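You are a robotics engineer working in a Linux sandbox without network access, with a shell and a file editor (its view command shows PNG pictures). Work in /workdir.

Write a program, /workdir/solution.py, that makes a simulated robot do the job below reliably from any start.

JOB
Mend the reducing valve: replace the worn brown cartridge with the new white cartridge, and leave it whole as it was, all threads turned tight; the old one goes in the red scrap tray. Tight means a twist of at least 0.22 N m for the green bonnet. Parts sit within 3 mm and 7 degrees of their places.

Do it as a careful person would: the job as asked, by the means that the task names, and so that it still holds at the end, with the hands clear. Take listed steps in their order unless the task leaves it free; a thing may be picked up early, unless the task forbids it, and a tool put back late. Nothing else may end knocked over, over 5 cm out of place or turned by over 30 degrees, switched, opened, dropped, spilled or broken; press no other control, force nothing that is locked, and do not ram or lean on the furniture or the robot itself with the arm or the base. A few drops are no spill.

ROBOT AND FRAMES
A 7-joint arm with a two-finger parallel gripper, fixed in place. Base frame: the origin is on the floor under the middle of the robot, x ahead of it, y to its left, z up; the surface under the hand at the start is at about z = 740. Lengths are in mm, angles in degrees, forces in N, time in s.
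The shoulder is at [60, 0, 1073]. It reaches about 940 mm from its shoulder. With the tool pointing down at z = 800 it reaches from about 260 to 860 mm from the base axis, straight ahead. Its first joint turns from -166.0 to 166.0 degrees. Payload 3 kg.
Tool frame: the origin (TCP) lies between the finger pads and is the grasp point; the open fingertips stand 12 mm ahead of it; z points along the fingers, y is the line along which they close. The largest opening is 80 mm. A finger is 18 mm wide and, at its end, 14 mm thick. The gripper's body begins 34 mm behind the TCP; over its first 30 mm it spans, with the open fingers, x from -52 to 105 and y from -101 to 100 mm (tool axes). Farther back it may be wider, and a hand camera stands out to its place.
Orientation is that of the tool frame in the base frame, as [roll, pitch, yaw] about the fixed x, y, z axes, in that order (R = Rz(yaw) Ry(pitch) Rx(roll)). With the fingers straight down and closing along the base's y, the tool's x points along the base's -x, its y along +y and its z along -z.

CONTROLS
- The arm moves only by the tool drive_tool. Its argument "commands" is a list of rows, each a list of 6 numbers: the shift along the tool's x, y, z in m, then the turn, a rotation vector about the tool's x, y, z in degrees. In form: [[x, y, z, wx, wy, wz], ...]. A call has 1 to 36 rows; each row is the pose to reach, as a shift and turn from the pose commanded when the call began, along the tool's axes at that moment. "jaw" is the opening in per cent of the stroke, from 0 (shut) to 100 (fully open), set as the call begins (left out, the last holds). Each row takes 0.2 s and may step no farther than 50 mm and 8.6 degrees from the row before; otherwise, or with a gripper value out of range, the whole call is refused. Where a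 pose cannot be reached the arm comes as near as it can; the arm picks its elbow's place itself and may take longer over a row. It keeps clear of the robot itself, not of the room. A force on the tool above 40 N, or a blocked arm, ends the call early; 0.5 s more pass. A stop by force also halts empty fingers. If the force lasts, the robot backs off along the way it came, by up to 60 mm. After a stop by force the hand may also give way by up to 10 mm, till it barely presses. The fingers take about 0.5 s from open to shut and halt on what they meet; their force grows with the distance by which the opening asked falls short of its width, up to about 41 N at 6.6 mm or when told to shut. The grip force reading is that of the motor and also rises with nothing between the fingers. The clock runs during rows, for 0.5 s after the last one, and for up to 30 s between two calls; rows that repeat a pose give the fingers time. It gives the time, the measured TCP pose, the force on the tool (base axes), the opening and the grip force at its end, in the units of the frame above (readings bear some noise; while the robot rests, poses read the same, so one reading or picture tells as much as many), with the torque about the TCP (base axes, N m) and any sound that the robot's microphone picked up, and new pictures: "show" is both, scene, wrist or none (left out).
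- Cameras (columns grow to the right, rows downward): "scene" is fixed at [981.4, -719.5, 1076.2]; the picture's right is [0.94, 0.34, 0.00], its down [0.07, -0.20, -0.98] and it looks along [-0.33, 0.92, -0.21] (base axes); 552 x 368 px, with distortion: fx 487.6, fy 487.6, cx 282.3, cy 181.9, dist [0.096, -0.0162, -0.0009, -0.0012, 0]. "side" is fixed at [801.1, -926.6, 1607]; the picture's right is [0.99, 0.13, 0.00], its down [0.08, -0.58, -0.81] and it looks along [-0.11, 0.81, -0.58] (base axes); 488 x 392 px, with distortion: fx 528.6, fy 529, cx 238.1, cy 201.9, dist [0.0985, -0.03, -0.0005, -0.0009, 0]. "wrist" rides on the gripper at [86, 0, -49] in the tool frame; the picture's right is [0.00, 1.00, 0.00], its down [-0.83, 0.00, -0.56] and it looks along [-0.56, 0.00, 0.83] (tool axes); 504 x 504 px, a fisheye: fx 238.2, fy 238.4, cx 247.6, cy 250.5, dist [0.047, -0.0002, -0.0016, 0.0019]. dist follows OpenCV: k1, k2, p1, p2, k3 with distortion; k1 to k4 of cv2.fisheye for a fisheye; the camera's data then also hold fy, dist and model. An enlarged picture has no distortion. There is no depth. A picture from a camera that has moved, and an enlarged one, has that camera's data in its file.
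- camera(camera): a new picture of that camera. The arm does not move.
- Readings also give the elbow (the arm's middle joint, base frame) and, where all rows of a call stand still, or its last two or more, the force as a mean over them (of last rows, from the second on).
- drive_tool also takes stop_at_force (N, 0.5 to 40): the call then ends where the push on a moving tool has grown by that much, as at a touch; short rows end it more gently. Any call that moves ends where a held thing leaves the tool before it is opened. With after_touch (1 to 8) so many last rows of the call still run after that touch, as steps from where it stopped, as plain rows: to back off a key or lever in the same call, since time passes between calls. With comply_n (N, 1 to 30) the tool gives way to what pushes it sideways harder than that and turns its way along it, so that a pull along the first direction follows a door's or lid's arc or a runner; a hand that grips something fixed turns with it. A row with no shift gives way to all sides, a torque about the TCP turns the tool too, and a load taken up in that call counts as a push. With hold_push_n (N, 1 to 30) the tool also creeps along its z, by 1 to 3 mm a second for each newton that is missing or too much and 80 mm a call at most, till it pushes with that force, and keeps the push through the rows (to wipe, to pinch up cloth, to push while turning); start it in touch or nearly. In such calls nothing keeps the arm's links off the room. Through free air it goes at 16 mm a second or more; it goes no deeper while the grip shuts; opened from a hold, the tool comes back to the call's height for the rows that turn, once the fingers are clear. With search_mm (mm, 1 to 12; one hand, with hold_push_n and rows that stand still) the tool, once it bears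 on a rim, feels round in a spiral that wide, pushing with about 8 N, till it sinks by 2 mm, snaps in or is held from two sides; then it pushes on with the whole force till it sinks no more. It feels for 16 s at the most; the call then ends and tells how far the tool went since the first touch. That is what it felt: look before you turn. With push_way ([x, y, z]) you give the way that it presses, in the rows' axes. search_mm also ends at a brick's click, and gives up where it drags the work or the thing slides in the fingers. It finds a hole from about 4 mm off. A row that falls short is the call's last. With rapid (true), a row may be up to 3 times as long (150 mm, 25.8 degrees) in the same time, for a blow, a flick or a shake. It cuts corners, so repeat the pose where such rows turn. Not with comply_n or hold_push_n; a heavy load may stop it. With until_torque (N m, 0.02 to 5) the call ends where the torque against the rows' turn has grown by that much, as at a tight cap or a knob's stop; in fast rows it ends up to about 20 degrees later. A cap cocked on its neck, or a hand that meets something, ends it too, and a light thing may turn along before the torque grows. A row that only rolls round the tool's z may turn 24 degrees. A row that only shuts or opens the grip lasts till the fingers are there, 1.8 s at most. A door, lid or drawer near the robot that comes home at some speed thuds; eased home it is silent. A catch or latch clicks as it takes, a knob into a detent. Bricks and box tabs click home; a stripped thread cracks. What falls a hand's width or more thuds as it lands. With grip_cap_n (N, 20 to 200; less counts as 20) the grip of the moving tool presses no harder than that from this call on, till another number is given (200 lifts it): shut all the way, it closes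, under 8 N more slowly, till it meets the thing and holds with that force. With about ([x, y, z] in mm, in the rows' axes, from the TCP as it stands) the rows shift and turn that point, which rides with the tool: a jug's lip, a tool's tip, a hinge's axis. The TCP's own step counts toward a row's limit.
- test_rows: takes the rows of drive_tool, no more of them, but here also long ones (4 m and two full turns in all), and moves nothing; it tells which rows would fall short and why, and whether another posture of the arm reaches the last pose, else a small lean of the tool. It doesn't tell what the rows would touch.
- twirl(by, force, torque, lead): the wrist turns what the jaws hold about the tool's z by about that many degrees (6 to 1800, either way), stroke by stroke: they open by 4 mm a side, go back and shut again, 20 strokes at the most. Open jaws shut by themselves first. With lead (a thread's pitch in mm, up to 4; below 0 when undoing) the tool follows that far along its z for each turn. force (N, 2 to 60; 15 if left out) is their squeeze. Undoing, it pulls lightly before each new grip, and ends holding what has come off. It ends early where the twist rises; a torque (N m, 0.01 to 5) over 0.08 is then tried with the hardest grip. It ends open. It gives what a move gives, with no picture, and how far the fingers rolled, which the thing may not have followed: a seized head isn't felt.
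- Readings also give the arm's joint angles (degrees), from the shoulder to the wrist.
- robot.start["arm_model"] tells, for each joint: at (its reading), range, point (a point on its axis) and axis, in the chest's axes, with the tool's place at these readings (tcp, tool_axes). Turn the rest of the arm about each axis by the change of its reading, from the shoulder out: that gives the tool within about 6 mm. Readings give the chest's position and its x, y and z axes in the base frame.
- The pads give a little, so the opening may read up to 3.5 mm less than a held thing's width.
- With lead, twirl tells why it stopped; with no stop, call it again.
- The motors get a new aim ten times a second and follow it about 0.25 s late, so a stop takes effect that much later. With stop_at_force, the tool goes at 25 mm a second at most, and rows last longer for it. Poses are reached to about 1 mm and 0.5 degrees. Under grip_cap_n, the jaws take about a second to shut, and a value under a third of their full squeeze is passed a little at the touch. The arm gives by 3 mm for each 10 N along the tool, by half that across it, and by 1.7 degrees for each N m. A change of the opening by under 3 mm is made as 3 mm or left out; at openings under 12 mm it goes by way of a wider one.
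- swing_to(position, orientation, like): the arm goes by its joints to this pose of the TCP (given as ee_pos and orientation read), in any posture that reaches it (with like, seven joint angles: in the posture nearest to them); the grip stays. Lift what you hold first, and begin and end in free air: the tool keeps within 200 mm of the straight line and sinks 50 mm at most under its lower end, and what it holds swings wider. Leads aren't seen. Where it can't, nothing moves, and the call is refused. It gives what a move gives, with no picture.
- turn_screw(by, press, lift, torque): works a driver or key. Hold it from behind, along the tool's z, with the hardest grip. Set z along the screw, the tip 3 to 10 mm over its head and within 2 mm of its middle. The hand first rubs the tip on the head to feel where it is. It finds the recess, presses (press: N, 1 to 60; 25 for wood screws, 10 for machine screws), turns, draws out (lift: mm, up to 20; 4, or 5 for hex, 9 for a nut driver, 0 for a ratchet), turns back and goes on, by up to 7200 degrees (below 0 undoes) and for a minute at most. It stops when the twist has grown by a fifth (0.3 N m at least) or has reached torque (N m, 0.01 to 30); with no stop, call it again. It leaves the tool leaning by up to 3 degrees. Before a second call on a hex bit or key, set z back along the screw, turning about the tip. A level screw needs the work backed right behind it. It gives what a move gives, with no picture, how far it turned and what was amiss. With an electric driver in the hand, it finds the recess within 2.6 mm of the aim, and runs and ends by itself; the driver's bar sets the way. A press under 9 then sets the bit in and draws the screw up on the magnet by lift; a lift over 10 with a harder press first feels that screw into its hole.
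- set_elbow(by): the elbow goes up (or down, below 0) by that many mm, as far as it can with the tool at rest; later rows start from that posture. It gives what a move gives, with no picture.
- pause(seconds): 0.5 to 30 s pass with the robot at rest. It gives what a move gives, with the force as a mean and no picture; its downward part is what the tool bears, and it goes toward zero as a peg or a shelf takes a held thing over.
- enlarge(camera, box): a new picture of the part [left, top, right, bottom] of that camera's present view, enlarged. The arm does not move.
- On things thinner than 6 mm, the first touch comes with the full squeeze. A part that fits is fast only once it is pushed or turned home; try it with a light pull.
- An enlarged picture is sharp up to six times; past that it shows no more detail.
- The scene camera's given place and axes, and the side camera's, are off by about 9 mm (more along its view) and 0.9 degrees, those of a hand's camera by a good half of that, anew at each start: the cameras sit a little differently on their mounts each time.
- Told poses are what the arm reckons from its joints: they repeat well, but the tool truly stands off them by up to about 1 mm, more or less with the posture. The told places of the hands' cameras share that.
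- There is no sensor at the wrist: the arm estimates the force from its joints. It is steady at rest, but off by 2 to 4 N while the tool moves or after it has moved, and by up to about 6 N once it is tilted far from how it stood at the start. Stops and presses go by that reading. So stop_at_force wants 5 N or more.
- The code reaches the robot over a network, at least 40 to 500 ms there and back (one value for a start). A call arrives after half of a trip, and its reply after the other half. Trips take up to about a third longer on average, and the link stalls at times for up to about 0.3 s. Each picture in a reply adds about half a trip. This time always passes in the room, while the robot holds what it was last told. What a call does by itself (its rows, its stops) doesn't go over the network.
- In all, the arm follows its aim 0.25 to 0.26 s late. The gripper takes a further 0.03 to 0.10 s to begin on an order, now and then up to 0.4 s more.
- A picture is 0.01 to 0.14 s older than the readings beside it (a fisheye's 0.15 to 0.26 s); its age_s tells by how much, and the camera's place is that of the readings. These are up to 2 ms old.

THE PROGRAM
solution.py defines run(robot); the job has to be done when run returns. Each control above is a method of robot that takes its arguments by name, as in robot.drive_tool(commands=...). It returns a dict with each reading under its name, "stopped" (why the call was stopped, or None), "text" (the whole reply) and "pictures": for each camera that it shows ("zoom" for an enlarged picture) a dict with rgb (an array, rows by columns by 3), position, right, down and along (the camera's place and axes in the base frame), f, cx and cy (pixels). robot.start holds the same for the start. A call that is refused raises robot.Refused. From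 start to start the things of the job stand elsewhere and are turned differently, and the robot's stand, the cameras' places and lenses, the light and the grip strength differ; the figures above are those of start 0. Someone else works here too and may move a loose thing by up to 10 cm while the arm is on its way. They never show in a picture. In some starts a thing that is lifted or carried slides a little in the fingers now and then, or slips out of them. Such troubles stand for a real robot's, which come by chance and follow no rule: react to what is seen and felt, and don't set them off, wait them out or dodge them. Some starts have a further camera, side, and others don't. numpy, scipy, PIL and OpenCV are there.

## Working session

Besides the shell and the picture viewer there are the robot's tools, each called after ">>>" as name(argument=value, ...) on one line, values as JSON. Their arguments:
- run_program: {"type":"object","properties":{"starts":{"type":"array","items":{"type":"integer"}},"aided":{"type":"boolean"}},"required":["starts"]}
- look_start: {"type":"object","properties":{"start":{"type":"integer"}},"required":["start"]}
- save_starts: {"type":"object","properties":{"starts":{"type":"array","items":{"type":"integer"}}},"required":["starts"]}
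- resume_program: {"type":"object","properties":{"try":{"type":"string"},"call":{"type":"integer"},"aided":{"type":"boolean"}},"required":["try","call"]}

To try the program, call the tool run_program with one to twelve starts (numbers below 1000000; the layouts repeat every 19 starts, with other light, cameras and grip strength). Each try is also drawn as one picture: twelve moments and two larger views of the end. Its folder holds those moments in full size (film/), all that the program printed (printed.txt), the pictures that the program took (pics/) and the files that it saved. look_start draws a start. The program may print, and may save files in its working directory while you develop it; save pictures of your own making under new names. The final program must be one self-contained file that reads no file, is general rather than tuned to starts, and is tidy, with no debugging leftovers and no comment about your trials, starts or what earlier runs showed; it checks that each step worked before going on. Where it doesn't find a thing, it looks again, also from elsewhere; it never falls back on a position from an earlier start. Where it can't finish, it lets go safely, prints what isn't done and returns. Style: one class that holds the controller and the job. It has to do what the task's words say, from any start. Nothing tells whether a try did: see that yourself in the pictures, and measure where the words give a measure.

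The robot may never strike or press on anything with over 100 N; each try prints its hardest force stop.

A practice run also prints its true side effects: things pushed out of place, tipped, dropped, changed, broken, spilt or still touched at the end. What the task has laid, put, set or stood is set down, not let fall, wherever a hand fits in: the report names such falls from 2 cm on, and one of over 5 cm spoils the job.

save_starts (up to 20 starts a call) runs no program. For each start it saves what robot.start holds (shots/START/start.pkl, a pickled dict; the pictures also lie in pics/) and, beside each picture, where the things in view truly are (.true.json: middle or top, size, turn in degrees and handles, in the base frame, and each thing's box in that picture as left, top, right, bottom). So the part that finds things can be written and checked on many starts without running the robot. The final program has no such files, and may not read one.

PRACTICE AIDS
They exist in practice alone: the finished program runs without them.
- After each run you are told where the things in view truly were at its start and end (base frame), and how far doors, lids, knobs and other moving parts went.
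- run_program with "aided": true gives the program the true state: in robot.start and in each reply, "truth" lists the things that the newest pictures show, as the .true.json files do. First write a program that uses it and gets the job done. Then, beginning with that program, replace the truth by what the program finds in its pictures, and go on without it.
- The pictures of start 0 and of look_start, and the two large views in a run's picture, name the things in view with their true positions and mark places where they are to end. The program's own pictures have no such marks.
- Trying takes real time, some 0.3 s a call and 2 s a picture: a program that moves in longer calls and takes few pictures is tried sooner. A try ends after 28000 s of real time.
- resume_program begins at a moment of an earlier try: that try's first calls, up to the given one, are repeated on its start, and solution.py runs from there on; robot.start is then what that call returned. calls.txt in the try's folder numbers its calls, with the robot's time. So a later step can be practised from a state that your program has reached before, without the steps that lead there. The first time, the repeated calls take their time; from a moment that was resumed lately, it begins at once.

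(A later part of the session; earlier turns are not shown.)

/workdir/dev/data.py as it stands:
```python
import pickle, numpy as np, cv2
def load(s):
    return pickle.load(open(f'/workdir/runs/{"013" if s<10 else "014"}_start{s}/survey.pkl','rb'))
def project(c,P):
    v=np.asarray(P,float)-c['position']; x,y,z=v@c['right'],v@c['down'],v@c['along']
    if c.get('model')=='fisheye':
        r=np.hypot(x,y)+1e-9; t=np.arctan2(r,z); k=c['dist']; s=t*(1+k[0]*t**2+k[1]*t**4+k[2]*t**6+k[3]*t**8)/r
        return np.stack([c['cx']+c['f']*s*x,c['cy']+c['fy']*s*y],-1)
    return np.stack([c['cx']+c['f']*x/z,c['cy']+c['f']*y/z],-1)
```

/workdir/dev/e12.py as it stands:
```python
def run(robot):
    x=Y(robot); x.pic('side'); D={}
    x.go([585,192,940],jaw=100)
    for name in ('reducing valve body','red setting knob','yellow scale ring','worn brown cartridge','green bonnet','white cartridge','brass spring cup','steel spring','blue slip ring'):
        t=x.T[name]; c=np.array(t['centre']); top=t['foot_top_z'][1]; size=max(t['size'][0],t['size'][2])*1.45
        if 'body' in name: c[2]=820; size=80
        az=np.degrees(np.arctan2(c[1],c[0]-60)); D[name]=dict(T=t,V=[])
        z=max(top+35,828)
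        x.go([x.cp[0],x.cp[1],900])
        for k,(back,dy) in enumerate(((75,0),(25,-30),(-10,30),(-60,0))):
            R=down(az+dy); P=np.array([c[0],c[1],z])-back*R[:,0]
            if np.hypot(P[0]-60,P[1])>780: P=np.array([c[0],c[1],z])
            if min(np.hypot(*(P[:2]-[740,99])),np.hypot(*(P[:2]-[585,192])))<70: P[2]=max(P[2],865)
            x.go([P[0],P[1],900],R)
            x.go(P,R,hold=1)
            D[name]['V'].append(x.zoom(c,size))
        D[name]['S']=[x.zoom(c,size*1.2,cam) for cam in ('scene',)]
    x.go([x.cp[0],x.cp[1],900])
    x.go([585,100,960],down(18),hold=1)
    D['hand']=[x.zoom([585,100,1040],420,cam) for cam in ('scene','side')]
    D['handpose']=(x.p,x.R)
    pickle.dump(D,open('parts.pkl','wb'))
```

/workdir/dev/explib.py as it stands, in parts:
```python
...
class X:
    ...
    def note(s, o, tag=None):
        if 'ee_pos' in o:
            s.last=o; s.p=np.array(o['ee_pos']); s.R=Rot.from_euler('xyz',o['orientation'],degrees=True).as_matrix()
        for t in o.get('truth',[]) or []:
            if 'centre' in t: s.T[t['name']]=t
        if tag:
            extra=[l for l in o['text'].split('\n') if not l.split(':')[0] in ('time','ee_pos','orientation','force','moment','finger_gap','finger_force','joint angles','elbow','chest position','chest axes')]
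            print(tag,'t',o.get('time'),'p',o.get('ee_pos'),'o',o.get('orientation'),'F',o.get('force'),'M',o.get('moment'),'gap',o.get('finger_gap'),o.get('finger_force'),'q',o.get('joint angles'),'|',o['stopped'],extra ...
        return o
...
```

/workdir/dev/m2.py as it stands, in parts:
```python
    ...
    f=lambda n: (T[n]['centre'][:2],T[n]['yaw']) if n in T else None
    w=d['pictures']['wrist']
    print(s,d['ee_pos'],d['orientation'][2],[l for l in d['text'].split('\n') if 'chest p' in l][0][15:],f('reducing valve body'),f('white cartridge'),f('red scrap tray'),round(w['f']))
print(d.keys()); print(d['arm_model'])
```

```bash
cd /workdir; cat > src.py <<'E'
"""Replace the cartridge of a reducing valve, guided by the hand camera and by touch.

Lengths are in mm and angles in degrees. All parts are round: a profile is the half section
of one, as (radius, height over its foot).
"""
from types import SimpleNamespace as Record

import cv2
import numpy as np
from scipy.spatial.transform import Rotation

BODY = [(0, 54), (15.4, 54), (15.4, 76.4), (17, 78), (22.4, 78), (24.1, 76.3), (24.1, 66), (27.8, 66),
        (27.8, 53), (0, 53)]
CARTRIDGE = [(0, 0), (13.5, 0), (15, 1.7), (15, 24), (22.5, 24), (22.5, 26.5), (14.5, 27), (14.5, 30.8),
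             (13.3, 32), (7, 32), (7, 50.6), (5.5, 52), (0, 52)]
# seat: height of the foot over the board when fitted; grip: height of the TCP over the foot;
# width: finger gap on it; push: force that drives it home, where it is a push fit.
PARTS = {
    'worn': dict(label='worn cartridge', colour='brown', seat=54, grip=48, width=13, push=0, profile=CARTRIDGE),
    'new': dict(label='new cartridge', colour='light', seat=54, grip=48, width=13, push=32, profile=CARTRIDGE),
    'slip': dict(label='slip ring', colour='blue', seat=81, grip=13.5, width=43.5, push=0,
                 profile=[(15, 0), (22.4, 0), (22.4, 9.5), (22, 10), (16, 10), (15, 9)]),
    'spring': dict(label='spring', colour='light', seat=86, grip=30, width=24, push=0,
                   profile=[(8.5, 0), (12, 0), (12, 35.3), (8.5, 35.3)]),
    'cup': dict(label='spring cup', colour='brass', seat=116, grip=13.5, width=31.6, push=0,
                profile=[(0, 0), (16.4, 0), (16.4, 9.6), (14.9, 11.2), (7, 11.2), (7, 19.2), (6, 20.2), (0, 20.2)]),
    'bonnet': dict(label='bonnet', colour='green', seat=66, grip=68, width=43.2, push=0,
                   profile=[(0, 0), (29.1, 0), (29.1, 26.5), (27, 28.4), (22, 28.4), (22, 77), (21.3, 78), (12, 78),
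                            (12, 85.5), (10.4, 87), (6, 87), (6, 96.7), (4.7, 98), (0, 98)]),
    'scale': dict(label='scale ring', colour='yellow', seat=144, grip=13.5, width=45.3, push=0,
                  profile=[(12.5, 0), (23.5, 0), (23.5, 8.5), (23, 9), (13.6, 9), (12.5, 7.9)]),
    'knob': dict(label='setting knob', colour='red', seat=154, grip=14, width=33, push=25,
                 profile=[(0, 0), (17, 0), (17, 18), (15, 20), (0, 20)]),
}
ABOVE_CARTRIDGE = ['slip', 'spring', 'cup', 'bonnet', 'scale', 'knob']
PITCH, THREAD = 2.0, 8.0    # the bonnet's thread: advance per turn, and length
TWIST = 0.36                # N m, safely over the 0.22 that counts as tight
# colour: (hue, hue tolerance, least saturation)
HUES = {'red': (2, 14, .55), 'brown': (20, 12, .3), 'brass': (38, 14, .45), 'yellow': (48, 14, .55),
        'green': (140, 22, .33), 'teal': (180, 18, .17), 'blue': (220, 18, .45)}
BOARD_TOP = 749.0           # nominal; corrected by touch
SHOULDER = np.array([60.0, 0.0])
REACH = 780.0               # from the shoulder's axis, with the fingers straight down
FINGERTIP = 12.0
CELL = 2.5                  # of the maps of the board
UP = np.array([0.0, 0.0, 1.0])


class ValveRepair:
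    """Controller and job. LookupError means that a part is not where it was thought to be."""

    def __init__(self, robot):
        self.robot = robot
        self.note(robot.start)
        self.pos, self.rot = self.tcp.copy(), self.tcp_rot.copy()
        self.yaw, self.lean = self.heading(-self.rot[:, 0]), 0.0
        self.opening = robot.start['finger_gap']
        self.lens = robot.start['pictures']['wrist']
        self.eye = (self.lens['position'] - self.pos) @ self.rot
        self.sight = self.rot.T @ self.picture_axes(self.lens)
        self.mount = np.zeros(6)
        self.floor = BOARD_TOP
        self.parts = {name: Record(**{**data, 'profile': np.array(data['profile'], float)}, name=name, foot=None,
                                   heading=0.0, slope=0.0, spin=0.0) for name, data in PARTS.items()}
        for part in self.parts.values():
            part.radius, part.height = part.profile.max(0)
        self.stack = [self.parts[name] for name in ['worn'] + ABOVE_CARTRIDGE]
        self.held = self.hold = None
        self.valve = self.tray = self.grey = None
        self.fittings, self.leaflet, self.spots = np.zeros((0, 4)), np.zeros((0, 4)), {}
        self.grid = np.stack(np.meshgrid(np.arange(100, 1100, CELL), np.arange(-500, 850, CELL), indexing='ij'), -1)

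    # ---- geometry

    @staticmethod
    def axes(heading, slope=0.0):
        return Rotation.from_euler('ZY', [heading, slope], degrees=True).as_matrix()

    @classmethod
    def tool_axes(cls, yaw, lean=0.0):
        """Fingers down, closing across the heading yaw, and leaning toward that heading."""
        return cls.axes(yaw, -lean) * [-1, 1, -1]

    @staticmethod
    def heading(vector):
        return float(np.degrees(np.arctan2(vector[1], vector[0])))

    @staticmethod
    def nearest_turn(angle, reference):
        return reference + (angle - reference + 180) % 360 - 180

    def azimuth(self, point):
        return self.heading(point[:2] - SHOULDER)

    def point(self, xy, height=0.0):
        return np.array([xy[0], xy[1], self.floor + height])

    def stack_top(self):
        return max([BODY[3][1]] + [part.seat + part.height for part in self.stack])

    def stack_profiles(self):
        return [np.array(BODY, float)] + [part.profile + [0, part.seat] for part in self.stack]

    def held_pose(self, pos, rot, hold):
        """Foot and axes of a part whose hold is (TCP off its axis, TCP over its foot, lean of the tool)."""
        axes = rot @ self.tool_axes(0, hold[2]).T
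        return pos - axes @ [hold[0], 0, hold[1]], axes

    def carry_pose(self, foot, yaw):
        """Place of the TCP, yaw and lean at which the held part stands upright on that foot."""
        return foot + self.axes(yaw) @ [self.hold[0], 0, self.hold[1]], yaw, self.hold[2]

    # ---- room for the hand

    def obstacles(self, skip=()):
        """All known things as upright posts (x, y, radius, top)."""
        posts = [self.leaflet]
        if self.valve is not None and 'valve' not in skip:
            posts += [[[*self.valve, 30, self.stack_top()]], self.fittings + [*self.valve, 0, 0]]
        if self.tray is not None and 'tray' not in skip:
            posts.append([[*self.tray, 85, 30]])
        for part in self.parts.values():
            if part.foot is not None and part.name not in skip:
                axis = self.axes(part.heading, part.slope)[:, 2]
                for radius, height in part.profile[part.profile[:, 0] > 0]:
                    centre = part.foot + height * axis
                    posts.append([[*centre[:2], radius, centre[2] - self.floor + radius * np.hypot(*axis[:2])]])
        return np.vstack(posts) + [0, 0, 0, self.floor]

    def clearance(self, pos, yaw, lean, opening, posts, hold=None):
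        """Least gap between the posts and the hand, with what it holds, in that pose or above it."""
        body = [(x, y, z) for x in np.linspace(-52, 105, 9) for y in np.linspace(-101, 101, 11) for z in (-34, -70)]
        fingers = [(x, side * (opening / 2 + out), z) for x in (-9, 9) for side in (-1, 1)
                   for out, z in ((0, 12), (14, 12), (24, -12))]
        rot = self.tool_axes(yaw, lean)
        points = pos + np.array(body + fingers) @ rot.T
        over_board = points[:len(body), 2].min() - self.floor
        if hold is not None:
            foot, axes = self.held_pose(pos, rot, hold)
            rim = [(r * x, r * y, z) for r, z in self.held.profile for x, y in ((1, 0), (0, 1), (-1, 0), (0, -1))]
            points = np.vstack([points, foot + np.array(rim) @ axes.T])
        beside = np.linalg.norm(points[:, None, :2] - posts[:, :2], axis=2) - posts[:, 2]
        return np.maximum(beside, points[:, 2:] - posts[:, 3]).min(initial=over_board)

    def best_grasp(self, pos, opening, posts, wish=None):
        """(clearance, yaw, lean) of the roomiest way to bring the TCP to a standing part."""
        azimuth, beyond = self.azimuth(pos), np.linalg.norm(pos[:2] - SHOULDER) - REACH
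        wish = azimuth + 30 if wish is None else wish
        ways = [(azimuth + turn, 0.0) for turn in range(-75, 181, 15)]
        if -90 <= wish - azimuth <= 185:
            ways.append((wish, 0.0))
        if beyond > 0:
            lean = min(45.0, 5 + beyond / 3.3)
            ways = [(azimuth + turn + back, sign * lean) for turn in (-15, 0, 15) for back, sign in ((0, 1), (175, -1))]
        rated = [(min(self.clearance(pos, *way, opening, posts), 22), *way) for way in ways]
        return max(rated, key=lambda way: way[0] - 0.02 * abs(way[1] - wish))

    # ---- motion

    def note(self, reply):
        self.reading = reply
        self.tcp = np.array(reply['ee_pos'], float)
        self.tcp_rot = Rotation.from_euler('xyz', reply['orientation'], degrees=True).as_matrix()

    def drive(self, poses, **options):
        """Run through poses (place, yaw, lean); tell whether the last one was reached without a stop."""
        for first in range(0, len(poses), 36):
            chunk = poses[first:first + 36]
            rows = [[*((pos - self.pos) @ self.rot / 1000),
                     *Rotation.from_matrix(self.rot.T @ self.tool_axes(yaw, lean)).as_rotvec(degrees=True)]
                    for pos, yaw, lean in chunk]
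            self.note(self.robot.drive_tool(commands=[[float(x) for x in row] for row in rows], **options))
            stop = self.reading['stopped']
            along = [np.linalg.norm(pos - self.tcp) + 50 * np.linalg.norm(self.tool_axes(yaw, lean) - self.tcp_rot)
                     for pos, yaw, lean in chunk]
            pos, self.yaw, self.lean = chunk[int(np.argmin(along)) if stop else -1]
            self.pos, self.rot = np.array(pos, float), self.tool_axes(self.yaw, self.lean)
            if stop and "row's line" in stop:
                self.pos[2] = self.tcp[2]
                if 'until_torque' in options:
                    self.yaw = self.nearest_turn(self.heading(self.tcp_rot[:, 1]) - 90, self.yaw)
                    self.rot = self.tool_axes(self.yaw, self.lean)
            elif stop or 'out of reach' in self.reading['text']:
                self.pos, self.rot = self.tcp.copy(), self.tcp_rot.copy()
                self.yaw = self.nearest_turn(self.heading(self.rot[:, 1]) - 90, self.yaw)
                stop = stop or 'out of reach'
            if self.held and self.reading['finger_gap'] < self.held.width * 0.5:
                raise LookupError(f'the {self.held.label} left the fingers')
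            if stop:
                return False
        return True

    def move(self, pos=None, yaw=None, lean=None, step=28.0, **options):
        """Go in a straight line, starting and ending gently."""
        start = np.array([*self.pos, self.yaw, self.lean])
        way = np.array([*(self.pos if pos is None else pos), self.yaw if yaw is None else yaw,
                        self.lean if lean is None else lean]) - start
        length = np.linalg.norm(way[:3])
        turn = np.hypot(*way[3:]) / (5.2 if length or way[4] else 14)
        count = int(np.ceil(max(length / step, turn, 1)))
        shares = [t * t * (3 - 2 * t) for t in np.arange(1, count + 1) / count] + [1.0]
        return self.drive([(p[:3], p[3], p[4]) for p in start + np.outer(shares, way)], **options)

    def go(self, *pose, **options):
        if not self.move(*pose, **options):
            raise RuntimeError('the arm was stopped on its way')

    def travel(self, pos, yaw, lean=0.0):
        """Go up, across at a height that clears everything, and down."""
        posts, height = self.obstacles(), max(self.pos[2], pos[2])
        start, end = np.array([*self.pos[:2], self.yaw, self.lean]), np.array([*pos[:2], yaw, lean])
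        count = int(max(np.linalg.norm(end[:2] - start[:2]) / 20, np.abs(end - start)[2:].max() / 12)) + 2
        for x, y, *turn in np.linspace(start, end, count):
            while self.clearance(np.array([x, y, height]), *turn, self.opening, posts,
                                 self.hold if self.held else None) < 15:
                height += 10
        if height > self.pos[2] + 1:
            self.go([*self.pos[:2], height])
        if np.linalg.norm(end[:2] - start[:2]) < 0.1 and abs(lean - self.lean) < 0.1:
            self.go(None, yaw)
        else:
            self.go([*pos[:2], height], yaw, lean)
        if height > pos[2] + 1:
            self.go(pos)

    def lower(self, height, force=7.0, slow=12.0, step=1.5):
        """Sink to that height, slowly over the last stretch; tell whether something was touched before."""
        near = min(self.pos[2], height + slow)
        heights = [*np.linspace(self.pos[2], near, int(np.ceil((self.pos[2] - near) / 20)) + 1)[1:],
                   *np.linspace(near, height, int(np.ceil(abs(near - height) / step)) + 1)[1:], height]
        return not self.drive([(np.array([*self.pos[:2], z]), self.yaw, self.lean) for z in heights],
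                              stop_at_force=force)

    def rise(self, by, step=20.0):
        self.go(self.pos + by * UP, step=step)

    def line_up(self, pos, yaw, lean):
        """Go to a pose nearby and take out the arm's own error."""
        self.go(pos, yaw, lean, step=8)
        error = (pos - self.tcp) * [1, 1, 0]
        if np.linalg.norm(error) > 0.5:
            self.go(self.pos + 0.8 * error)

    def jaws(self, opening):
        self.held, self.opening = None, min(opening, 80.0)
        self.drive([(self.pos, self.yaw, self.lean)], jaw=self.opening / 0.8)

    def grip(self, part):
        """Shut the fingers; tell whether they hold a thing as wide as the part."""
        self.jaws(0)
        self.opening = self.reading['finger_gap']
        self.held = part if abs(self.opening - part.width) < 3 else None
        return self.held is not None

    # ---- pictures

    @staticmethod
    def picture_axes(picture):
        return Rotation.from_matrix(np.array([picture['right'], picture['down'], picture['along']]).T).as_matrix()

    def view(self, picture):
        axes = self.picture_axes(picture)
        eye, rot = np.array(picture['position'], float), axes @ self.sight.T
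        return Record(rgb=np.ascontiguousarray(picture.get('rgb')), eye=eye, axes=axes, pos=eye - rot @ self.eye,
                      rot=rot, gap=self.reading['finger_gap'], centre=np.array([picture['cx'], picture['cy']]),
                      focal=np.array([picture['f'], picture.get('fy', picture['f'])]), dist=picture.get('dist'))

    def camera(self, view, mount=None):
        """The camera's true place and axes, given the error of its mount."""
        mount = self.mount if mount is None else mount
        return view.eye + view.axes @ mount[:3], view.axes @ Rotation.from_rotvec(mount[3:], degrees=True).as_matrix()

    def project(self, view, points, mount=None):
        eye, axes = self.camera(view, mount)
        rays = (points - eye) @ axes
        if view.dist is None:
            return view.centre + view.focal * rays[..., :2] / rays[..., 2:]
        off_axis = np.linalg.norm(rays[..., :2], axis=-1, keepdims=True) + 1e-9
        angle = np.arctan2(off_axis, rays[..., 2:])
        angle = angle * np.polyval([*view.dist[::-1], 1], angle ** 2)
        return view.centre + view.focal * rays[..., :2] * angle / off_axis

    def in_sight(self, view, points):
        """Which points lie in the picture and are not hidden by the hand."""
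        eye = self.eye + self.sight @ self.mount[:3]
        rays = (points - view.pos) @ view.rot - eye
        pixels, size = self.project(view, points), np.array(view.rgb.shape[1::-1])
        seen = (pixels > 3).all(-1) & (pixels < size - 4).all(-1) & (-rays[..., 0] < 4 * rays[..., 2])
        if view.dist is not None:
            seen &= np.linalg.norm(pixels - view.centre, axis=-1) < 0.5 * size[0]
        for x in (10, 0, -10):
            share = (x - eye[0]) / np.minimum(rays[..., 0], -1e-6)
            y, z = np.abs(eye[1] + share * rays[..., 1]), eye[2] + share * rays[..., 2]
            seen &= (share > 1) | (z > FINGERTIP + 1) | (y < view.gap / 2 - 1) | (y > view.gap / 2 + 16 + (12 - z) / 2)
        return seen

    @staticmethod
    def sample(image, pixels):
        flat = pixels.reshape(-1, pixels.shape[-2], 2).astype(np.float32)
        values = cv2.remap(image, flat[..., 0], flat[..., 1], cv2.INTER_LINEAR, borderMode=cv2.BORDER_REPLICATE)
        return values.reshape(pixels.shape[:-1] + image.shape[2:])

    def snapshot(self):
        return self.view(self.robot.camera(camera='wrist')['pictures']['wrist'])

    def zoom(self, centre, size):
        """An enlarged picture of the region of that size round a point."""
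        whole = self.view(self.lens)
        whole.eye, whole.axes = self.tcp + self.tcp_rot @ self.eye, self.tcp_rot @ self.sight
        limit = np.array(whole.rgb.shape[1::-1])
        half = int(np.clip(whole.focal[0] * size / 2 / np.linalg.norm(centre - whole.eye), 42, 0.3 * limit.min()))
        x, y = np.clip(self.project(whole, centre), half, limit - half).astype(int).tolist()
        reply = self.robot.enlarge(camera='wrist', box=[x - half, y - half, x + half, y + half])
        return self.prepare(self.view(reply['pictures']['zoom']))

    @staticmethod
    def prepare(view):
        view.lab = cv2.GaussianBlur(cv2.cvtColor(view.rgb, cv2.COLOR_RGB2LAB).astype(np.float32), (0, 0), 1.0)
        return view

    def colour(self, view, name):
        """Mask of the pixels of that colour; light and dark are judged against the surroundings."""
        smooth = cv2.GaussianBlur(view.rgb, (0, 0), 0.7)
        hue, saturation, value = cv2.split(cv2.cvtColor((smooth / self.grey).astype(np.float32), cv2.COLOR_RGB2HSV))
        if name in HUES:
            middle, tolerance, least = HUES[name]
            mask = (np.abs(self.nearest_turn(hue, middle) - middle) < tolerance) & (saturation > least) & (value > .25)
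        elif name in ('light', 'dark'):
            contrast = smooth.max(2) / (cv2.medianBlur(smooth.max(2), 51) + 1.0)
            mask = (contrast > 1.3) & (saturation < .25) if name == 'light' else contrast < .75
        else:
            mask = (saturation < .25) & (value > 1.45) if name == 'white' else (saturation < .14) & (value > .35)
        return mask.astype(np.float32)

    # ---- fitting round parts to pictures

    def outline(self, view, profiles, foot, axes):
        """Points and tangents, in the part's own axes, of the edges that the camera sees."""
        eye = (self.camera(view)[0] - foot) @ axes
        bearing, distance = np.arctan2(eye[1], eye[0]), np.hypot(*eye[:2])
        section = np.zeros((800, 160), np.uint8)
        points, tangents = [], []
        for profile in profiles:
            cv2.fillPoly(section, [np.round(4 * (profile + [0, 10])).astype(np.int32)], 1)
            for (radius, low), (next_radius, high) in zip(profile, np.roll(profile, -1, 0)):
                if radius > 0:
                    angle = np.linspace(0, 2 * np.pi, int(4 * radius) + 8, endpoint=False)
                    points += [(radius * np.cos(a), radius * np.sin(a), low) for a in angle]
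                    tangents += [(-np.sin(a), np.cos(a), 0) for a in angle]
                if 0 < radius == next_radius < distance:
                    for a in bearing + np.arccos(radius / distance) * np.array([-1, 1]):
                        side = [(radius * np.cos(a), radius * np.sin(a), z) for z in np.arange(low + 1, high, 1.5)]
                        points, tangents = points + side, tangents + [UP] * len(side)
        section[:, :2] = section[:, 2:3]
        section = cv2.erode(section, np.ones((3, 3), np.uint8))
        points, tangents = np.array(points), np.array(tangents)
        toward = (eye - points) / np.linalg.norm(eye - points, axis=1, keepdims=True)
        ray = points[:, None] + toward[:, None] * np.arange(0.8, 110, 0.8)[:, None]
        rows = np.clip(np.round(4 * (ray[..., 2] + 10)), 0, 799).astype(int)
        columns = np.clip(np.round(4 * np.hypot(ray[..., 0], ray[..., 1])), 0, 159).astype(int)
        seen = ~section[rows, columns].any(1) & self.in_sight(view, foot + points @ axes.T)
        return points[seen], tangents[seen]

    def edge_pixels(self, view, points, tangents, mount=None):
        """Where edges lie in the picture, their normals there, and the pixels per mm."""
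        pixels = self.project(view, points, mount)
        along = self.project(view, points + 0.1 * tangents, mount) - pixels
        normals = along[:, ::-1] * [1, -1] / (np.linalg.norm(along, axis=1, keepdims=True) + 1e-9)
        return pixels, normals, view.focal[0] / ((points.mean(0) - view.eye) @ view.axes[:, 2])

    def scan(self, view, profiles, foot, axes, shifts, blur=0.7):
        """(score, shift) of the shift that lays the part's edges best on those of the picture."""
        points, tangents = self.outline(view, profiles, foot, axes)
        if len(points) < 30:
            return 0.0, np.zeros(3)
        every = len(points) // 250 + 1
        points, tangents = foot + points[::every] @ axes.T, tangents[::every] @ axes.T
        _, normals, scale = self.edge_pixels(view, points, tangents)
        down, right = np.gradient(cv2.GaussianBlur(view.lab, (0, 0), blur * scale) * blur * scale, axis=(0, 1))
        grain = np.dstack([(right ** 2 - down ** 2).sum(2), 2 * (right * down).sum(2)]).astype(np.float32)
        doubled = np.c_[normals[:, 0] ** 2 - normals[:, 1] ** 2, 2 * normals[:, 0] * normals[:, 1]]
        found = self.sample(grain, self.project(view, points + shifts[:, None]))
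        agreement = (found * doubled).sum(2) / (np.linalg.norm(found, axis=2) + 10)
        scores = (np.maximum(agreement, 0) ** 3).mean(1)
        return float(scores.max()), shifts[scores.argmax()]

    def match(self, view, pixels, normals, spread):
        """For each edge point, the offset along its normal to the likeliest edge, and a weight."""
        offsets = np.arange(-int(3 * spread) - 3, int(3 * spread) + 3.1, 0.5)
        across = pixels[:, None] + normals[:, None] * offsets[:, None]
        line = sum(self.sample(view.lab, across + side * normals[:, None, ::-1] * [1, -1]) for side in (-1.5, 0, 1.5))
        slope, offsets = np.linalg.norm(line[:, 4:] - line[:, :-4], axis=2) / 6, offsets[3:-3]
        before, here, after = slope[:, :-2], slope[:, 1:-1], slope[:, 2:]
        weight = (here >= before) * (here > after) * here ** 2 / (here ** 2 + 9) * np.exp(-(offsets / spread) ** 2 / 2)
        finer = np.clip(0.5 * (before - after) / np.minimum(before - 2 * here + after, -1e-6), -0.5, 0.5)
        best = np.arange(len(pixels)), weight.argmax(1)
        return (offsets + 0.5 * finer)[best], weight[best]

    def fit(self, views, profiles, pose, start, sigma, prior=None, widths=(1.0, 0.7, 0.5, 0.35, 0.3)):
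        """Refine the values that pose() turns into (foot, axes, mount); gives them and the share of edges met."""
        values, stiffness = np.array(start, float), 1 / np.array(sigma, float) ** 2
        prior = values.copy() if prior is None else prior
        for width in widths:
            normal, pull, scores = np.diag(stiffness), (prior - values) * stiffness, []
            foot, axes, mount = pose(values)
            for view in views:
                points, tangents = self.outline(view, profiles, foot, axes)
                if len(points) < 30:
                    return values, 0.0
                pixels, normals, scale = self.edge_pixels(view, foot + points @ axes.T, tangents @ axes.T, mount)
                offsets, weights = self.match(view, pixels, normals, width * scale)
                varied = [pose(values + change) for change in 0.01 * np.eye(len(values))]
                slopes = np.array([((self.project(view, f + points @ a.T, m) - pixels) * normals).sum(1)
                                   for f, a, m in varied]) / 0.01
                weighted = slopes * weights / (2 * width * scale) ** 2
                normal, pull = normal + weighted @ slopes.T, pull + weighted @ offsets
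                scores.append(weights.mean())
            values = values + np.linalg.solve(normal, pull)
        return values, float(np.min(scores))

    @staticmethod
    def lattice(*spans):
        """All sums of the multiples -count..count of each (step, count)."""
        shifts = np.zeros((1, 3))
        for step, count in spans:
            shifts = (shifts[:, None] + np.outer(np.arange(-count, count + 1), step)).reshape(-1, 3)
        return shifts

    def locate(self, views, profiles, foot, reach=14):
        """(foot, score) of an upright thing near that foot; its height is fitted too, given two views."""
        level = self.lattice(((1.2, 0, 0), int(reach / 1.2)), ((0, 1.2, 0), int(reach / 1.2)))
        foot = foot + np.mean([self.scan(view, profiles, foot, np.eye(3), level)[1] for view in views], axis=0)
        return self.fit(views, profiles, lambda values: (values, np.eye(3), None), foot,
                        [3, 3, 3 if len(views) > 1 else 0.01])

    def look_at_hold(self):
        """Measure how the part sits in the fingers."""
        part, hold = self.held, self.hold
        foot, axes = self.held_pose(self.tcp, self.tcp_rot, hold)
        view = self.zoom(foot + axes[:, 2] * part.height / 2, 1.25 * max(2 * part.radius, 0.8 * part.height) + 12)
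        foot, axes = self.held_pose(view.pos, view.rot, hold)
        _, shift = self.scan(view, [part.profile], foot, axes, self.lattice((axes[:, 0], 8), (axes[:, 2], 10)))
        start = hold - [shift @ axes[:, 0], shift @ axes[:, 2], 0]
        self.hold, score = self.fit([view], [part.profile],
                                    lambda values: (*self.held_pose(view.pos, view.rot, values), None),
                                    start, [2, 2, 2], hold)
        if score < 0.25:
            raise LookupError(f'the {part.label} is not seen in the fingers')
        return score

    # ---- the layout

    def overview(self, radius, azimuths):
        """Whole pictures from high over the board."""
        views = []
        if self.pos[2] < 1119:
            self.go([*self.pos[:2], 1120])
        self.jaws(0)
        for azimuth in azimuths:
            self.go(self.axes(azimuth) @ [radius, 0, 1120] + [*SHOULDER, 0], azimuth, 0)
            views.append(self.snapshot())
        return views

    def chart(self, views, colour, height, blur=0.0):
        """Map over the grid of the share of views in which the point at that height has that colour."""
        points = np.dstack([self.grid, np.full(self.grid.shape[:2], self.floor + height)])
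        seen = [self.in_sight(view, points) for view in views]
        votes = sum(self.sample(self.colour(view, colour), self.project(view, points)) * mask
                    for view, mask in zip(views, seen))
        share = (votes / np.maximum(sum(seen), 1)).astype(np.float32)
        return cv2.GaussianBlur(share, (0, 0), blur / CELL) if blur else share

    def peak(self, chart):
        best = np.unravel_index(chart.argmax(), chart.shape)
        return self.grid[best].copy(), chart[best]

    def read_chart(self, chart, places):
        return self.sample(chart.astype(np.float32), ((places - self.grid[0, 0]) / CELL)[..., ::-1])

    def spot_valve(self, views):
        """Rough place of the whole valve: the red knob over the green bonnet."""
        self.grey = np.median(np.vstack([view.rgb[60:300, 100:400].reshape(-1, 3) for view in views]), axis=0)
        place, strength = self.peak(self.chart(views, 'red', 168, 8) * self.chart(views, 'green', 95, 12))
        return place if strength > 0.15 else None

    def solve_mount(self, views):
        """Find the valve's axis and the error of the camera's mount together, from views all round."""
        profiles, foot, seen = self.stack_profiles(), self.point(self.valve), []
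        for view in views:
            depth = (foot + 150 * UP - view.eye) / np.linalg.norm(foot + 150 * UP - view.eye)
            across = np.cross(depth, view.axes[:, 0])
            box = self.lattice((1.6 * view.axes[:, 0], 13), (1.6 * across, 13), (5 * depth, 4))
            seen.append(self.scan(view, profiles, foot, np.eye(3), box, blur=1.0)[1])
        design = np.vstack([np.hstack([np.eye(3)[:, :2], -view.axes]) for view in views])
        start = [*np.linalg.lstsq(design, np.ravel(seen), rcond=None)[0], 0, 0, 0]
        values, score = self.fit(views, profiles, lambda v: (foot + [v[0], v[1], 0], np.eye(3), v[2:]), start,
                                 [20, 20, 5, 5, 8, .6, .6, .6], np.zeros(8), (2, 1.5, 1, 1, .7, .5, .4, .3, .3))
        if score > 0.35:
            self.valve, self.mount = self.valve + values[:2], values[2:]
        return score

    def calibrate(self):
        """Look at the valve from all sides, then touch its knob to learn the true heights."""
        self.jaws(80)
        views = []
        for turn, height in ((-60, 215), (15, 255), (90, 215), (165, 240)):
            self.travel(self.point(self.valve, height), self.azimuth(self.valve) + turn)
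            views.append(self.zoom(self.point(self.valve, 138), 135))
        if self.solve_mount(views) <= 0.35:
            return False
        self.jaws(0)
        top = self.stack_top() + FINGERTIP
        self.travel(self.point(self.valve, top + 20), self.azimuth(self.valve) + 45)
        if not self.lower(self.floor + top - 10, slow=20):
            return False
        error = self.tcp[2] - self.floor - top
        self.floor += error
        self.mount[:3] -= error * self.sight[2]
        self.rise(25)
        return True

    def map_valve(self, views):
        """Posts for the valve's plate, pipes, clamps and gauge, whose line shows by the green clamps."""
        clamps, brass = self.chart(views, 'green', 60, 8), self.chart(views, 'brass', 45, 8)
        lines = np.array([self.axes(heading)[:2, 0] for heading in range(0, 180, 2)])[:, None]
        scores = (self.read_chart(clamps, self.valve + lines * [[-92], [92]]).sum(1)
                  + self.read_chart(brass, self.valve + lines * [[-65], [-45], [45], [65]]).sum(1) / 2)
        posts = ([(u, v, 24, 12) for u in np.linspace(-105, 105, 8) for v in (-45, 0, 45)]
                 + [(u, 0, 24, 70) for u in np.linspace(-105, 105, 11)]
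                 + [(u, v, 16, 70) for u in (-92, 92) for v in (-20, 20)] + [(0, v, 26, 70) for v in (-45, 45)])
        self.fittings = np.array(posts, float)
        self.fittings[:, :2] = self.fittings[:, :2] @ self.axes(2 * scores.argmax())[:2, :2].T

    def map_board(self, views):
        """Chart the bare board inside the table's teal rim, and the leaflet that leans back from its foot."""
        rim = cv2.morphologyEx(np.uint8(self.chart(views, 'teal', -9) > 0.6), cv2.MORPH_OPEN, np.ones((3, 3)))
        rim[np.linalg.norm(self.grid - self.valve, axis=2) > 700] = 0
        if rim.sum() < 200:
            return False
        self.table = cv2.fillConvexPoly(np.zeros_like(rim), cv2.convexHull(cv2.findNonZero(rim)), 1) > 0
        sheet = np.uint8(self.chart(views, 'white', 0) > 0.6) * self.table
        _, labels, stats, _ = cv2.connectedComponentsWithStats(cv2.morphologyEx(sheet, cv2.MORPH_OPEN, np.ones((3, 3))))
        if len(stats) > 1 and stats[1:, cv2.CC_STAT_AREA].max() * CELL ** 2 > 8000:
            sheet = self.grid[labels == 1 + stats[1:, cv2.CC_STAT_AREA].argmax()]
            backs = [self.axes(self.azimuth(sheet.mean(0)) + turn)[:2, 0] for turn in np.arange(-50, 51)]
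            back = max(backs, key=lambda way: np.sum(sheet @ way < np.percentile(sheet @ way, 0.1) + 10))
            front, side = np.percentile(sheet @ back, 0.1), np.array([-back[1], back[0]])
            ends = (sheet @ side)[sheet @ back < front + 25]
            self.leaflet = np.array([[*(back * (front + 8 + 0.42 * height) + side * along), 10, height + 20]
                                     for height in range(0, 261, 40)
                                     for along in np.arange(ends.min(), ends.max() + 15, 15)])
            self.table &= ((self.grid @ back < front - 5) | (self.grid @ side < ends.min() - 15)
                           | (self.grid @ side > ends.max() + 15))
        bare = np.uint8((self.chart(views, 'grey', 0) > 0.3) & self.table)
        self.room = cv2.distanceTransform(cv2.medianBlur(bare, 5), cv2.DIST_L2, 5) * CELL
        return True

    def spot_tray(self, views):
        place, strength = self.peak(self.chart(views, 'red', 18, 30) * self.table)
        return place if strength > 0.5 else None

    def sightings(self, views, part):
        """Places on the board that show the part's colour, the likeliest first."""
        chart = self.chart(views, part.colour, 0.65 * part.height, 7) * self.table
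        if part.name == 'new':
            chart *= 0.1 + self.chart(views, 'dark', 22, 14)
        for x, y, radius, _ in self.obstacles(skip=[part.name]):
            chart[np.linalg.norm(self.grid - [x, y], axis=2) < radius + 8] *= 0.1
        places = []
        while len(places) < 3 and chart.max() > 0.02:
            places.append(self.peak(chart)[0])
            chart[np.linalg.norm(self.grid - places[-1], axis=2) < 45] = 0
        return places

    def explore(self):
        """Find the valve, the tray and the new cartridge, from further places if need be."""
        for radius, azimuths in ((530, (45, 20, -5)), (680, (0, 22, 44)), (450, (65, 35, 5, -25))):
            views = self.overview(radius, azimuths)
            self.valve = self.spot_valve(views)
            if self.valve is None or not self.calibrate() or not self.map_board(views):
                continue
            self.map_valve(views)
            self.tray = self.spot_tray(views)
            if self.tray is not None:
                return self.find(self.parts['new'], views)
        raise RuntimeError('the valve and the tray were not found')

    def examine(self, part, place):
        """Look for the part close to a place, from above; note where it stands."""
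        lookout = self.point(place, max(part.height + 60, 110))
        lookout[:2] = SHOULDER + (place - SHOULDER) * min(1, (REACH - 20) / np.linalg.norm(place - SHOULDER))
        self.travel(lookout, self.azimuth(place))
        view = self.zoom(self.point(place, part.height / 2), part.height + 2 * part.radius + 30)
        foot, score = self.locate([view], [part.profile], self.point(place), reach=25)
        if score > 0.3:
            part.foot, part.slope = foot, 0.0
        return score > 0.3

    def find(self, part, views=None):
        """Search the board for a part."""
        part.foot = None
        for radius, azimuths in ((530, (45, 20, -5)), (680, (0, 22, 44)), (450, (65, 35, 5, -25))):
            views = views or self.overview(radius, azimuths)
            self.jaws(80)
            if any(self.examine(part, place) for place in self.sightings(views, part)):
                return
            views = None
        raise RuntimeError(f'the {part.label} was not found')

    def choose_spot(self, part):
        """A bare spot near the valve where the hand has room and the part is in the way of no other."""
        posts = self.obstacles(skip=[part.name])
        places, room = self.grid[::6, ::6].reshape(-1, 2), self.room[::6, ::6].ravel()
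        radius = np.linalg.norm(places - SHOULDER, axis=1)
        apart = (np.linalg.norm(places[:, None] - posts[:, :2], axis=2) - posts[:, 2]).min(1)
        usable = (radius > 360) & (radius < REACH - 30) & (room > part.radius + 15) & (apart > part.radius + 25)
        cost = np.linalg.norm(places - self.valve, axis=1) - 2 * np.minimum(room, 70) - 2 * np.minimum(apart, 70)
        later = [other for other in self.parts.values() if other.foot is not None and other.name == 'new'
                 and other is not part]
        rated = []
        for place in places[usable][np.argsort(cost[usable])][:60]:
            room, yaw, _ = self.best_grasp(self.point(place, part.grip), part.width + 24, posts)
            for other in later:
                around = np.vstack([self.obstacles(skip=[other.name, part.name, 'valve']),
                                    [*place, part.radius, self.floor + part.height]])
                room = min(room, self.best_grasp(other.foot + other.grip * UP, other.width + 24, around)[0] + 8)
            rated.append((room, place, yaw))
            if room > 20:
                break
        if not rated or max(spot[0] for spot in rated) < 5:
            raise RuntimeError(f'there is no room to set the {part.label} down')
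        return max(rated, key=lambda spot: spot[0])[1:]

    # ---- handling parts

    def look_at_valve(self, yaw):
        """Check the valve's place and parts from beside or over it; follow it if it has shifted."""
        top = self.stack_top()
        if self.held:
            foot = self.point(self.valve, top + 25) + self.axes(yaw) @ [self.held.radius + 35, 0, 0]
            self.travel(*self.carry_pose(foot, yaw))
        else:
            self.travel(self.point(self.valve, top + 42), yaw)
        view = self.zoom(self.point(self.valve, (top + max(top - 70, 60)) / 2), 85 if top < 110 else 110)
        foot, score = self.locate([view], self.stack_profiles(), self.point(self.valve))
        if score < 0.3:
            raise RuntimeError('the valve does not look as it should')
        shift = foot[:2] - self.valve
        self.valve = self.valve + shift * (0.35 if np.linalg.norm(shift) < 1.5 else 1)

    def take(self, part, pos, yaw, lean):
        """Sink over the part and grip it."""
        self.line_up(np.array([*pos[:2], pos[2] + part.height - part.grip + FINGERTIP + 8]), yaw, lean)
        touched = self.lower(pos[2], slow=4) and self.pos[2] > pos[2] + 3
        if touched or not self.grip(part):
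            self.jaws(part.width + 24)
            self.rise(part.height + 20)
            raise LookupError(f'the fingers missed the {part.label}')
        self.hold = np.array([0, part.grip + self.tcp[2] - pos[2], lean])
        part.spin -= self.yaw

    def release(self):
        part = self.held
        part.spin += self.yaw
        self.jaws(part.width + 24)

    def pick(self, part):
        """Take a part up from the board, after a last look from right above it."""
        self.jaws(part.width + 24)
        for _ in range(3):
            pos = part.foot + part.grip * UP
            _, yaw, lean = self.best_grasp(pos, self.opening, self.obstacles(skip=[part.name]), part.heading)
            self.travel(part.foot + (part.height + 45) * UP, yaw, lean)
            view = self.zoom(part.foot + part.height / 2 * UP, max(2 * part.radius, part.height) + 40)
            foot, score = self.locate([view], [part.profile], part.foot)
            if score < 0.3:
                raise LookupError(f'the {part.label} is no longer at its place')
            moved, part.foot = np.linalg.norm(foot - part.foot), foot
            if moved < 4:
                break
        self.take(part, part.foot + part.grip * UP, yaw, lean)
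        part.foot = None
        self.rise(25, step=8)

    def set_down(self, place, yaw, base=0.0):
        """Stand the held part on the board, or on a base of that height, and let go."""
        part = self.held
        self.travel(*self.carry_pose(self.point(place, 45), yaw))
        self.look_at_hold()
        self.go(*self.carry_pose(self.point(place, 40), yaw), step=8)
        height = self.carry_pose(self.point(place, base), yaw)[0][2]
        if not self.lower(height - 6, slow=14) or self.pos[2] > height + 6:
            self.rise(50)
            raise RuntimeError(f'the {part.label} found no level ground')
        self.release()
        part.foot, part.heading, part.slope = self.point(place, base), yaw, 0.0
        self.rise(part.height - self.hold[1] + 45)

    def stroke(self, turn, step=20.0, **options):
        """Turn the held bonnet, following its thread; a positive turn undoes it."""
        shares = np.arange(1, np.ceil(abs(turn) / step) + 1) / np.ceil(abs(turn) / step)
        return self.drive([(self.pos + share * turn / 360 * PITCH * UP, self.yaw + share * turn, self.lean)
                           for share in [*shares, 1]], **options)

    def regrip(self, yaw):
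        """Let go of the bonnet on its thread and take it again at another yaw."""
        bonnet = self.held
        self.release()
        self.go(np.array([*self.valve, self.pos[2]]), self.yaw, 0, step=4)
        self.go(None, yaw)
        if not self.grip(bonnet):
            raise RuntimeError('the fingers missed the bonnet on its thread')
        bonnet.spin -= self.yaw

    def unscrew(self):
        first, done = self.yaw, 0
        while done < THREAD / PITCH * 360 + 720:
            start = self.yaw
            if not (self.stroke(30, step=3) if done == 0 else True) or not self.stroke(start + 210 - self.yaw):
                raise RuntimeError('the bonnet does not turn')
            done += 210
            if done >= THREAD / PITCH * 360:
                height = self.pos[2]
                if not self.lower(height + 10, force=8, slow=0):
                    return
                self.go([*self.pos[:2], height])
            self.regrip(first)
        raise RuntimeError('the bonnet does not come off its thread')

    def screw_home(self):
        """Turn the bonnet down until the twist shows that it is tight."""
        first, left = self.azimuth(self.valve) + 150, THREAD / PITCH * 360
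        while left > -360:
            self.regrip(first)
            slack = self.reading['moment'][2]
            fast = min(210, max(0, left - 80))
            free = (not fast or self.stroke(-fast, until_torque=TWIST + 0.1))
            free = free and (fast == 210 or self.stroke(fast - 210, step=3, until_torque=TWIST))
            left -= first - self.yaw
            if not free:
                if left > 120:
                    raise RuntimeError('the bonnet jams on its thread')
                return
        raise RuntimeError('the bonnet does not get tight')

    def pull_off(self, part):
        """Take the topmost part off the valve."""
        yaw = self.azimuth(self.valve) + (-60 if part.name == 'bonnet' else 45)
        self.jaws(part.width + 24)
        self.look_at_valve(yaw)
        self.take(part, self.point(self.valve, part.seat + part.grip), yaw, 0.0)
        if part.name == 'bonnet':
            self.unscrew()
        self.rise(22, step=2)
        self.stack.remove(part)
        clear = self.carry_pose(self.point(self.valve, self.stack_top() + 16), self.yaw)[0][2] - self.pos[2]
        self.rise(max(clear, 1), step=8)

    def seat(self, part):
        """Lower the held part onto the valve until it is home."""
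        azimuth = self.azimuth(self.valve)
        yaw = np.clip(self.nearest_turn(-part.spin, azimuth + 45), azimuth - 85, azimuth + 175)
        rest = part.seat + (THREAD if part.name == 'bonnet' else 0)
        for _ in range(4):
            self.look_at_valve(yaw)
            self.travel(*self.carry_pose(self.point(self.valve, self.stack_top() + 16), yaw))
            self.look_at_hold()
            self.line_up(*self.carry_pose(self.point(self.valve, self.stack_top() + 6), yaw))
            height = self.carry_pose(self.point(self.valve, rest), yaw)[0][2]
            self.lower(height - (14 if part.push else 5), force=part.push or 7, slow=self.stack_top() + 25 - rest,
                       step=2)
            if self.pos[2] < height + 2.5:
                return
            self.go(self.carry_pose(self.point(self.valve, self.stack_top() + 20), yaw)[0], step=4)
        raise RuntimeError(f'the {part.label} does not go onto the valve')

    def inspect(self, part):
        """(offset from its place, score) of a fitted part, seen from two sides."""
        views, azimuth = [], self.azimuth(self.valve)
        for turn in (-45, 135) if self.yaw < azimuth + 45 else (135, -45):
            self.travel(self.point(self.valve, self.stack_top() + 42), azimuth + turn)
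            views.append(self.zoom(self.point(self.valve, part.seat + part.height / 2), max(part.height + 20, 80)))
        foot, score = self.locate(views, [part.profile], self.point(self.valve, part.seat), reach=6)
        return foot - self.point(self.valve, part.seat), score

    # ---- the job

    def take_off(self, part):
        if part.name == 'worn':
            self.pull_off(part)
            yaw = self.best_grasp(self.point(self.tray, 4 + part.grip), 37, self.obstacles(skip=['tray']), self.yaw)[1]
            self.set_down(self.tray, yaw, base=4)
        else:
            self.pull_off(part)
            self.set_down(*self.choose_spot(part))

    def put_on(self, part):
        try:
            self.pick(part)
        except LookupError:
            self.find(part)
            self.pick(part)
        if abs(self.hold[2]) > 4:
            place, _ = self.choose_spot(part)
            self.set_down(place, self.azimuth(place))
            self.pick(part)
        self.seat(part)
        self.stack.append(part)
        if part.name == 'bonnet':
            self.screw_home()
        self.release()
        self.rise(self.floor + self.stack_top() + 25 - self.pos[2])
        self.inspect(part)

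    def run(self):
        self.explore()
        for name in ABOVE_CARTRIDGE[::-1] + ['worn']:
            self.take_off(self.parts[name])
        for name in ['new'] + ABOVE_CARTRIDGE:
            self.put_on(self.parts[name])
        self.rise(100)


def run(robot):
    ValveRepair(robot).run()
E
cat > dev/off.py <<'E'
import sys; sys.path.insert(0,'/workdir')
import pickle, numpy as np, cv2, time
from data import load
from src import *
np.set_printoptions(precision=1,suppress=True,linewidth=200)
class R: pass
def mk(n):
    r=R(); r.start=pickle.load(open(f'/workdir/shots/{n}/start.pkl','rb')); return ValveRepair(r)
if __name__=='__main__':
  tiles=[]
  for n in range(19):
    d=load(n);T=d['T']; j=mk(n); t0=time.time(); tr=lambda k:np.array(T[k]['centre'][:2])
    j.reading={'finger_gap':0}; vs=[j.view(e['cam']) for e in d['D'][:3]]
    j.reading={'finger_gap':80}; cs=[j.prepare(j.view(e['cam'])) for e in d['D'][3:]]
    j.valve=j.spot_valve(vs); sc=j.solve_mount([cs[1],cs[0],cs[3],cs[4]]); t1=time.time()
    ok=j.map_board(vs); j.map_valve(vs); j.tray=j.spot_tray(vs); S=j.sightings(vs,j.parts['new']); t2=time.time()
    print(n,j.valve-tr('reducing valve body'),j.mount,round(sc,2),'tray',j.tray-tr('red scrap tray'),'new',[s-tr('white cartridge') for s in S],round(t1-t0,1),round(t2-t1,1))
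    j.parts['new'].foot=j.point(tr('white cartridge'))
    im=np.dstack([np.uint8(np.clip(j.room*3,0,120)+60*j.table)]*3).copy()
    px=lambda p:tuple(int(x) for x in ((p[:2]-j.grid[0,0])/CELL)[::-1])
    for nm in ABOVE_CARTRIDGE[::-1]:
        p=j.parts[nm]; j.stack.remove(p)
        try: pl,yaw=j.choose_spot(p)
        except RuntimeError as e: print('  ',e); continue
        p.foot=j.point(pl)
        c=j.best_grasp(j.point(pl,p.grip),p.width+24,j.obstacles(skip=[nm]))[0]
        if c<20: print('   tight',nm,c)
        cv2.line(im,px(pl),px(pl-40*j.axes(yaw)[:2,0]),(255,255,0))
    j.stack=[]
    print('    new grasp',np.array(j.best_grasp(j.parts['new'].foot+48*UP,37,j.obstacles(skip=['new']))),'tray',np.array(j.best_grasp(j.point(j.tray,52),37,j.obstacles(skip=['tray']))),round(time.time()-t2,1))
    for o in j.obstacles(): cv2.circle(im,px(o),int(o[2]/CELL),(255,0,0) if o[3]-749<60 else (0,255,0))
    L=T['leaflet']; A=j.axes(L['yaw'])[:2,:2]; cv2.line(im,px(L['centre'][:2]+A@[-210,-96]),px(L['centre'][:2]+A@[210,-96]),(0,0,255),1)
    L=T['reducing valve body']; A=j.axes(L['yaw'])[:2,:2]; cv2.polylines(im,[np.array([px(L['centre'][:2]+A@c) for c in([-120,-60],[120,-60],[120,60],[-120,60])])],True,(0,0,255))
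    tiles.append(im[::-1,::-1][:340,20:480])
  tiles.append(tiles[0]*0)
  cv2.imwrite('/workdir/pics/m.png',np.vstack([np.hstack(tiles[i:i+4]) for i in range(0,20,4)])[...,::-1])
E
cd dev; python3 off.py
```

```text
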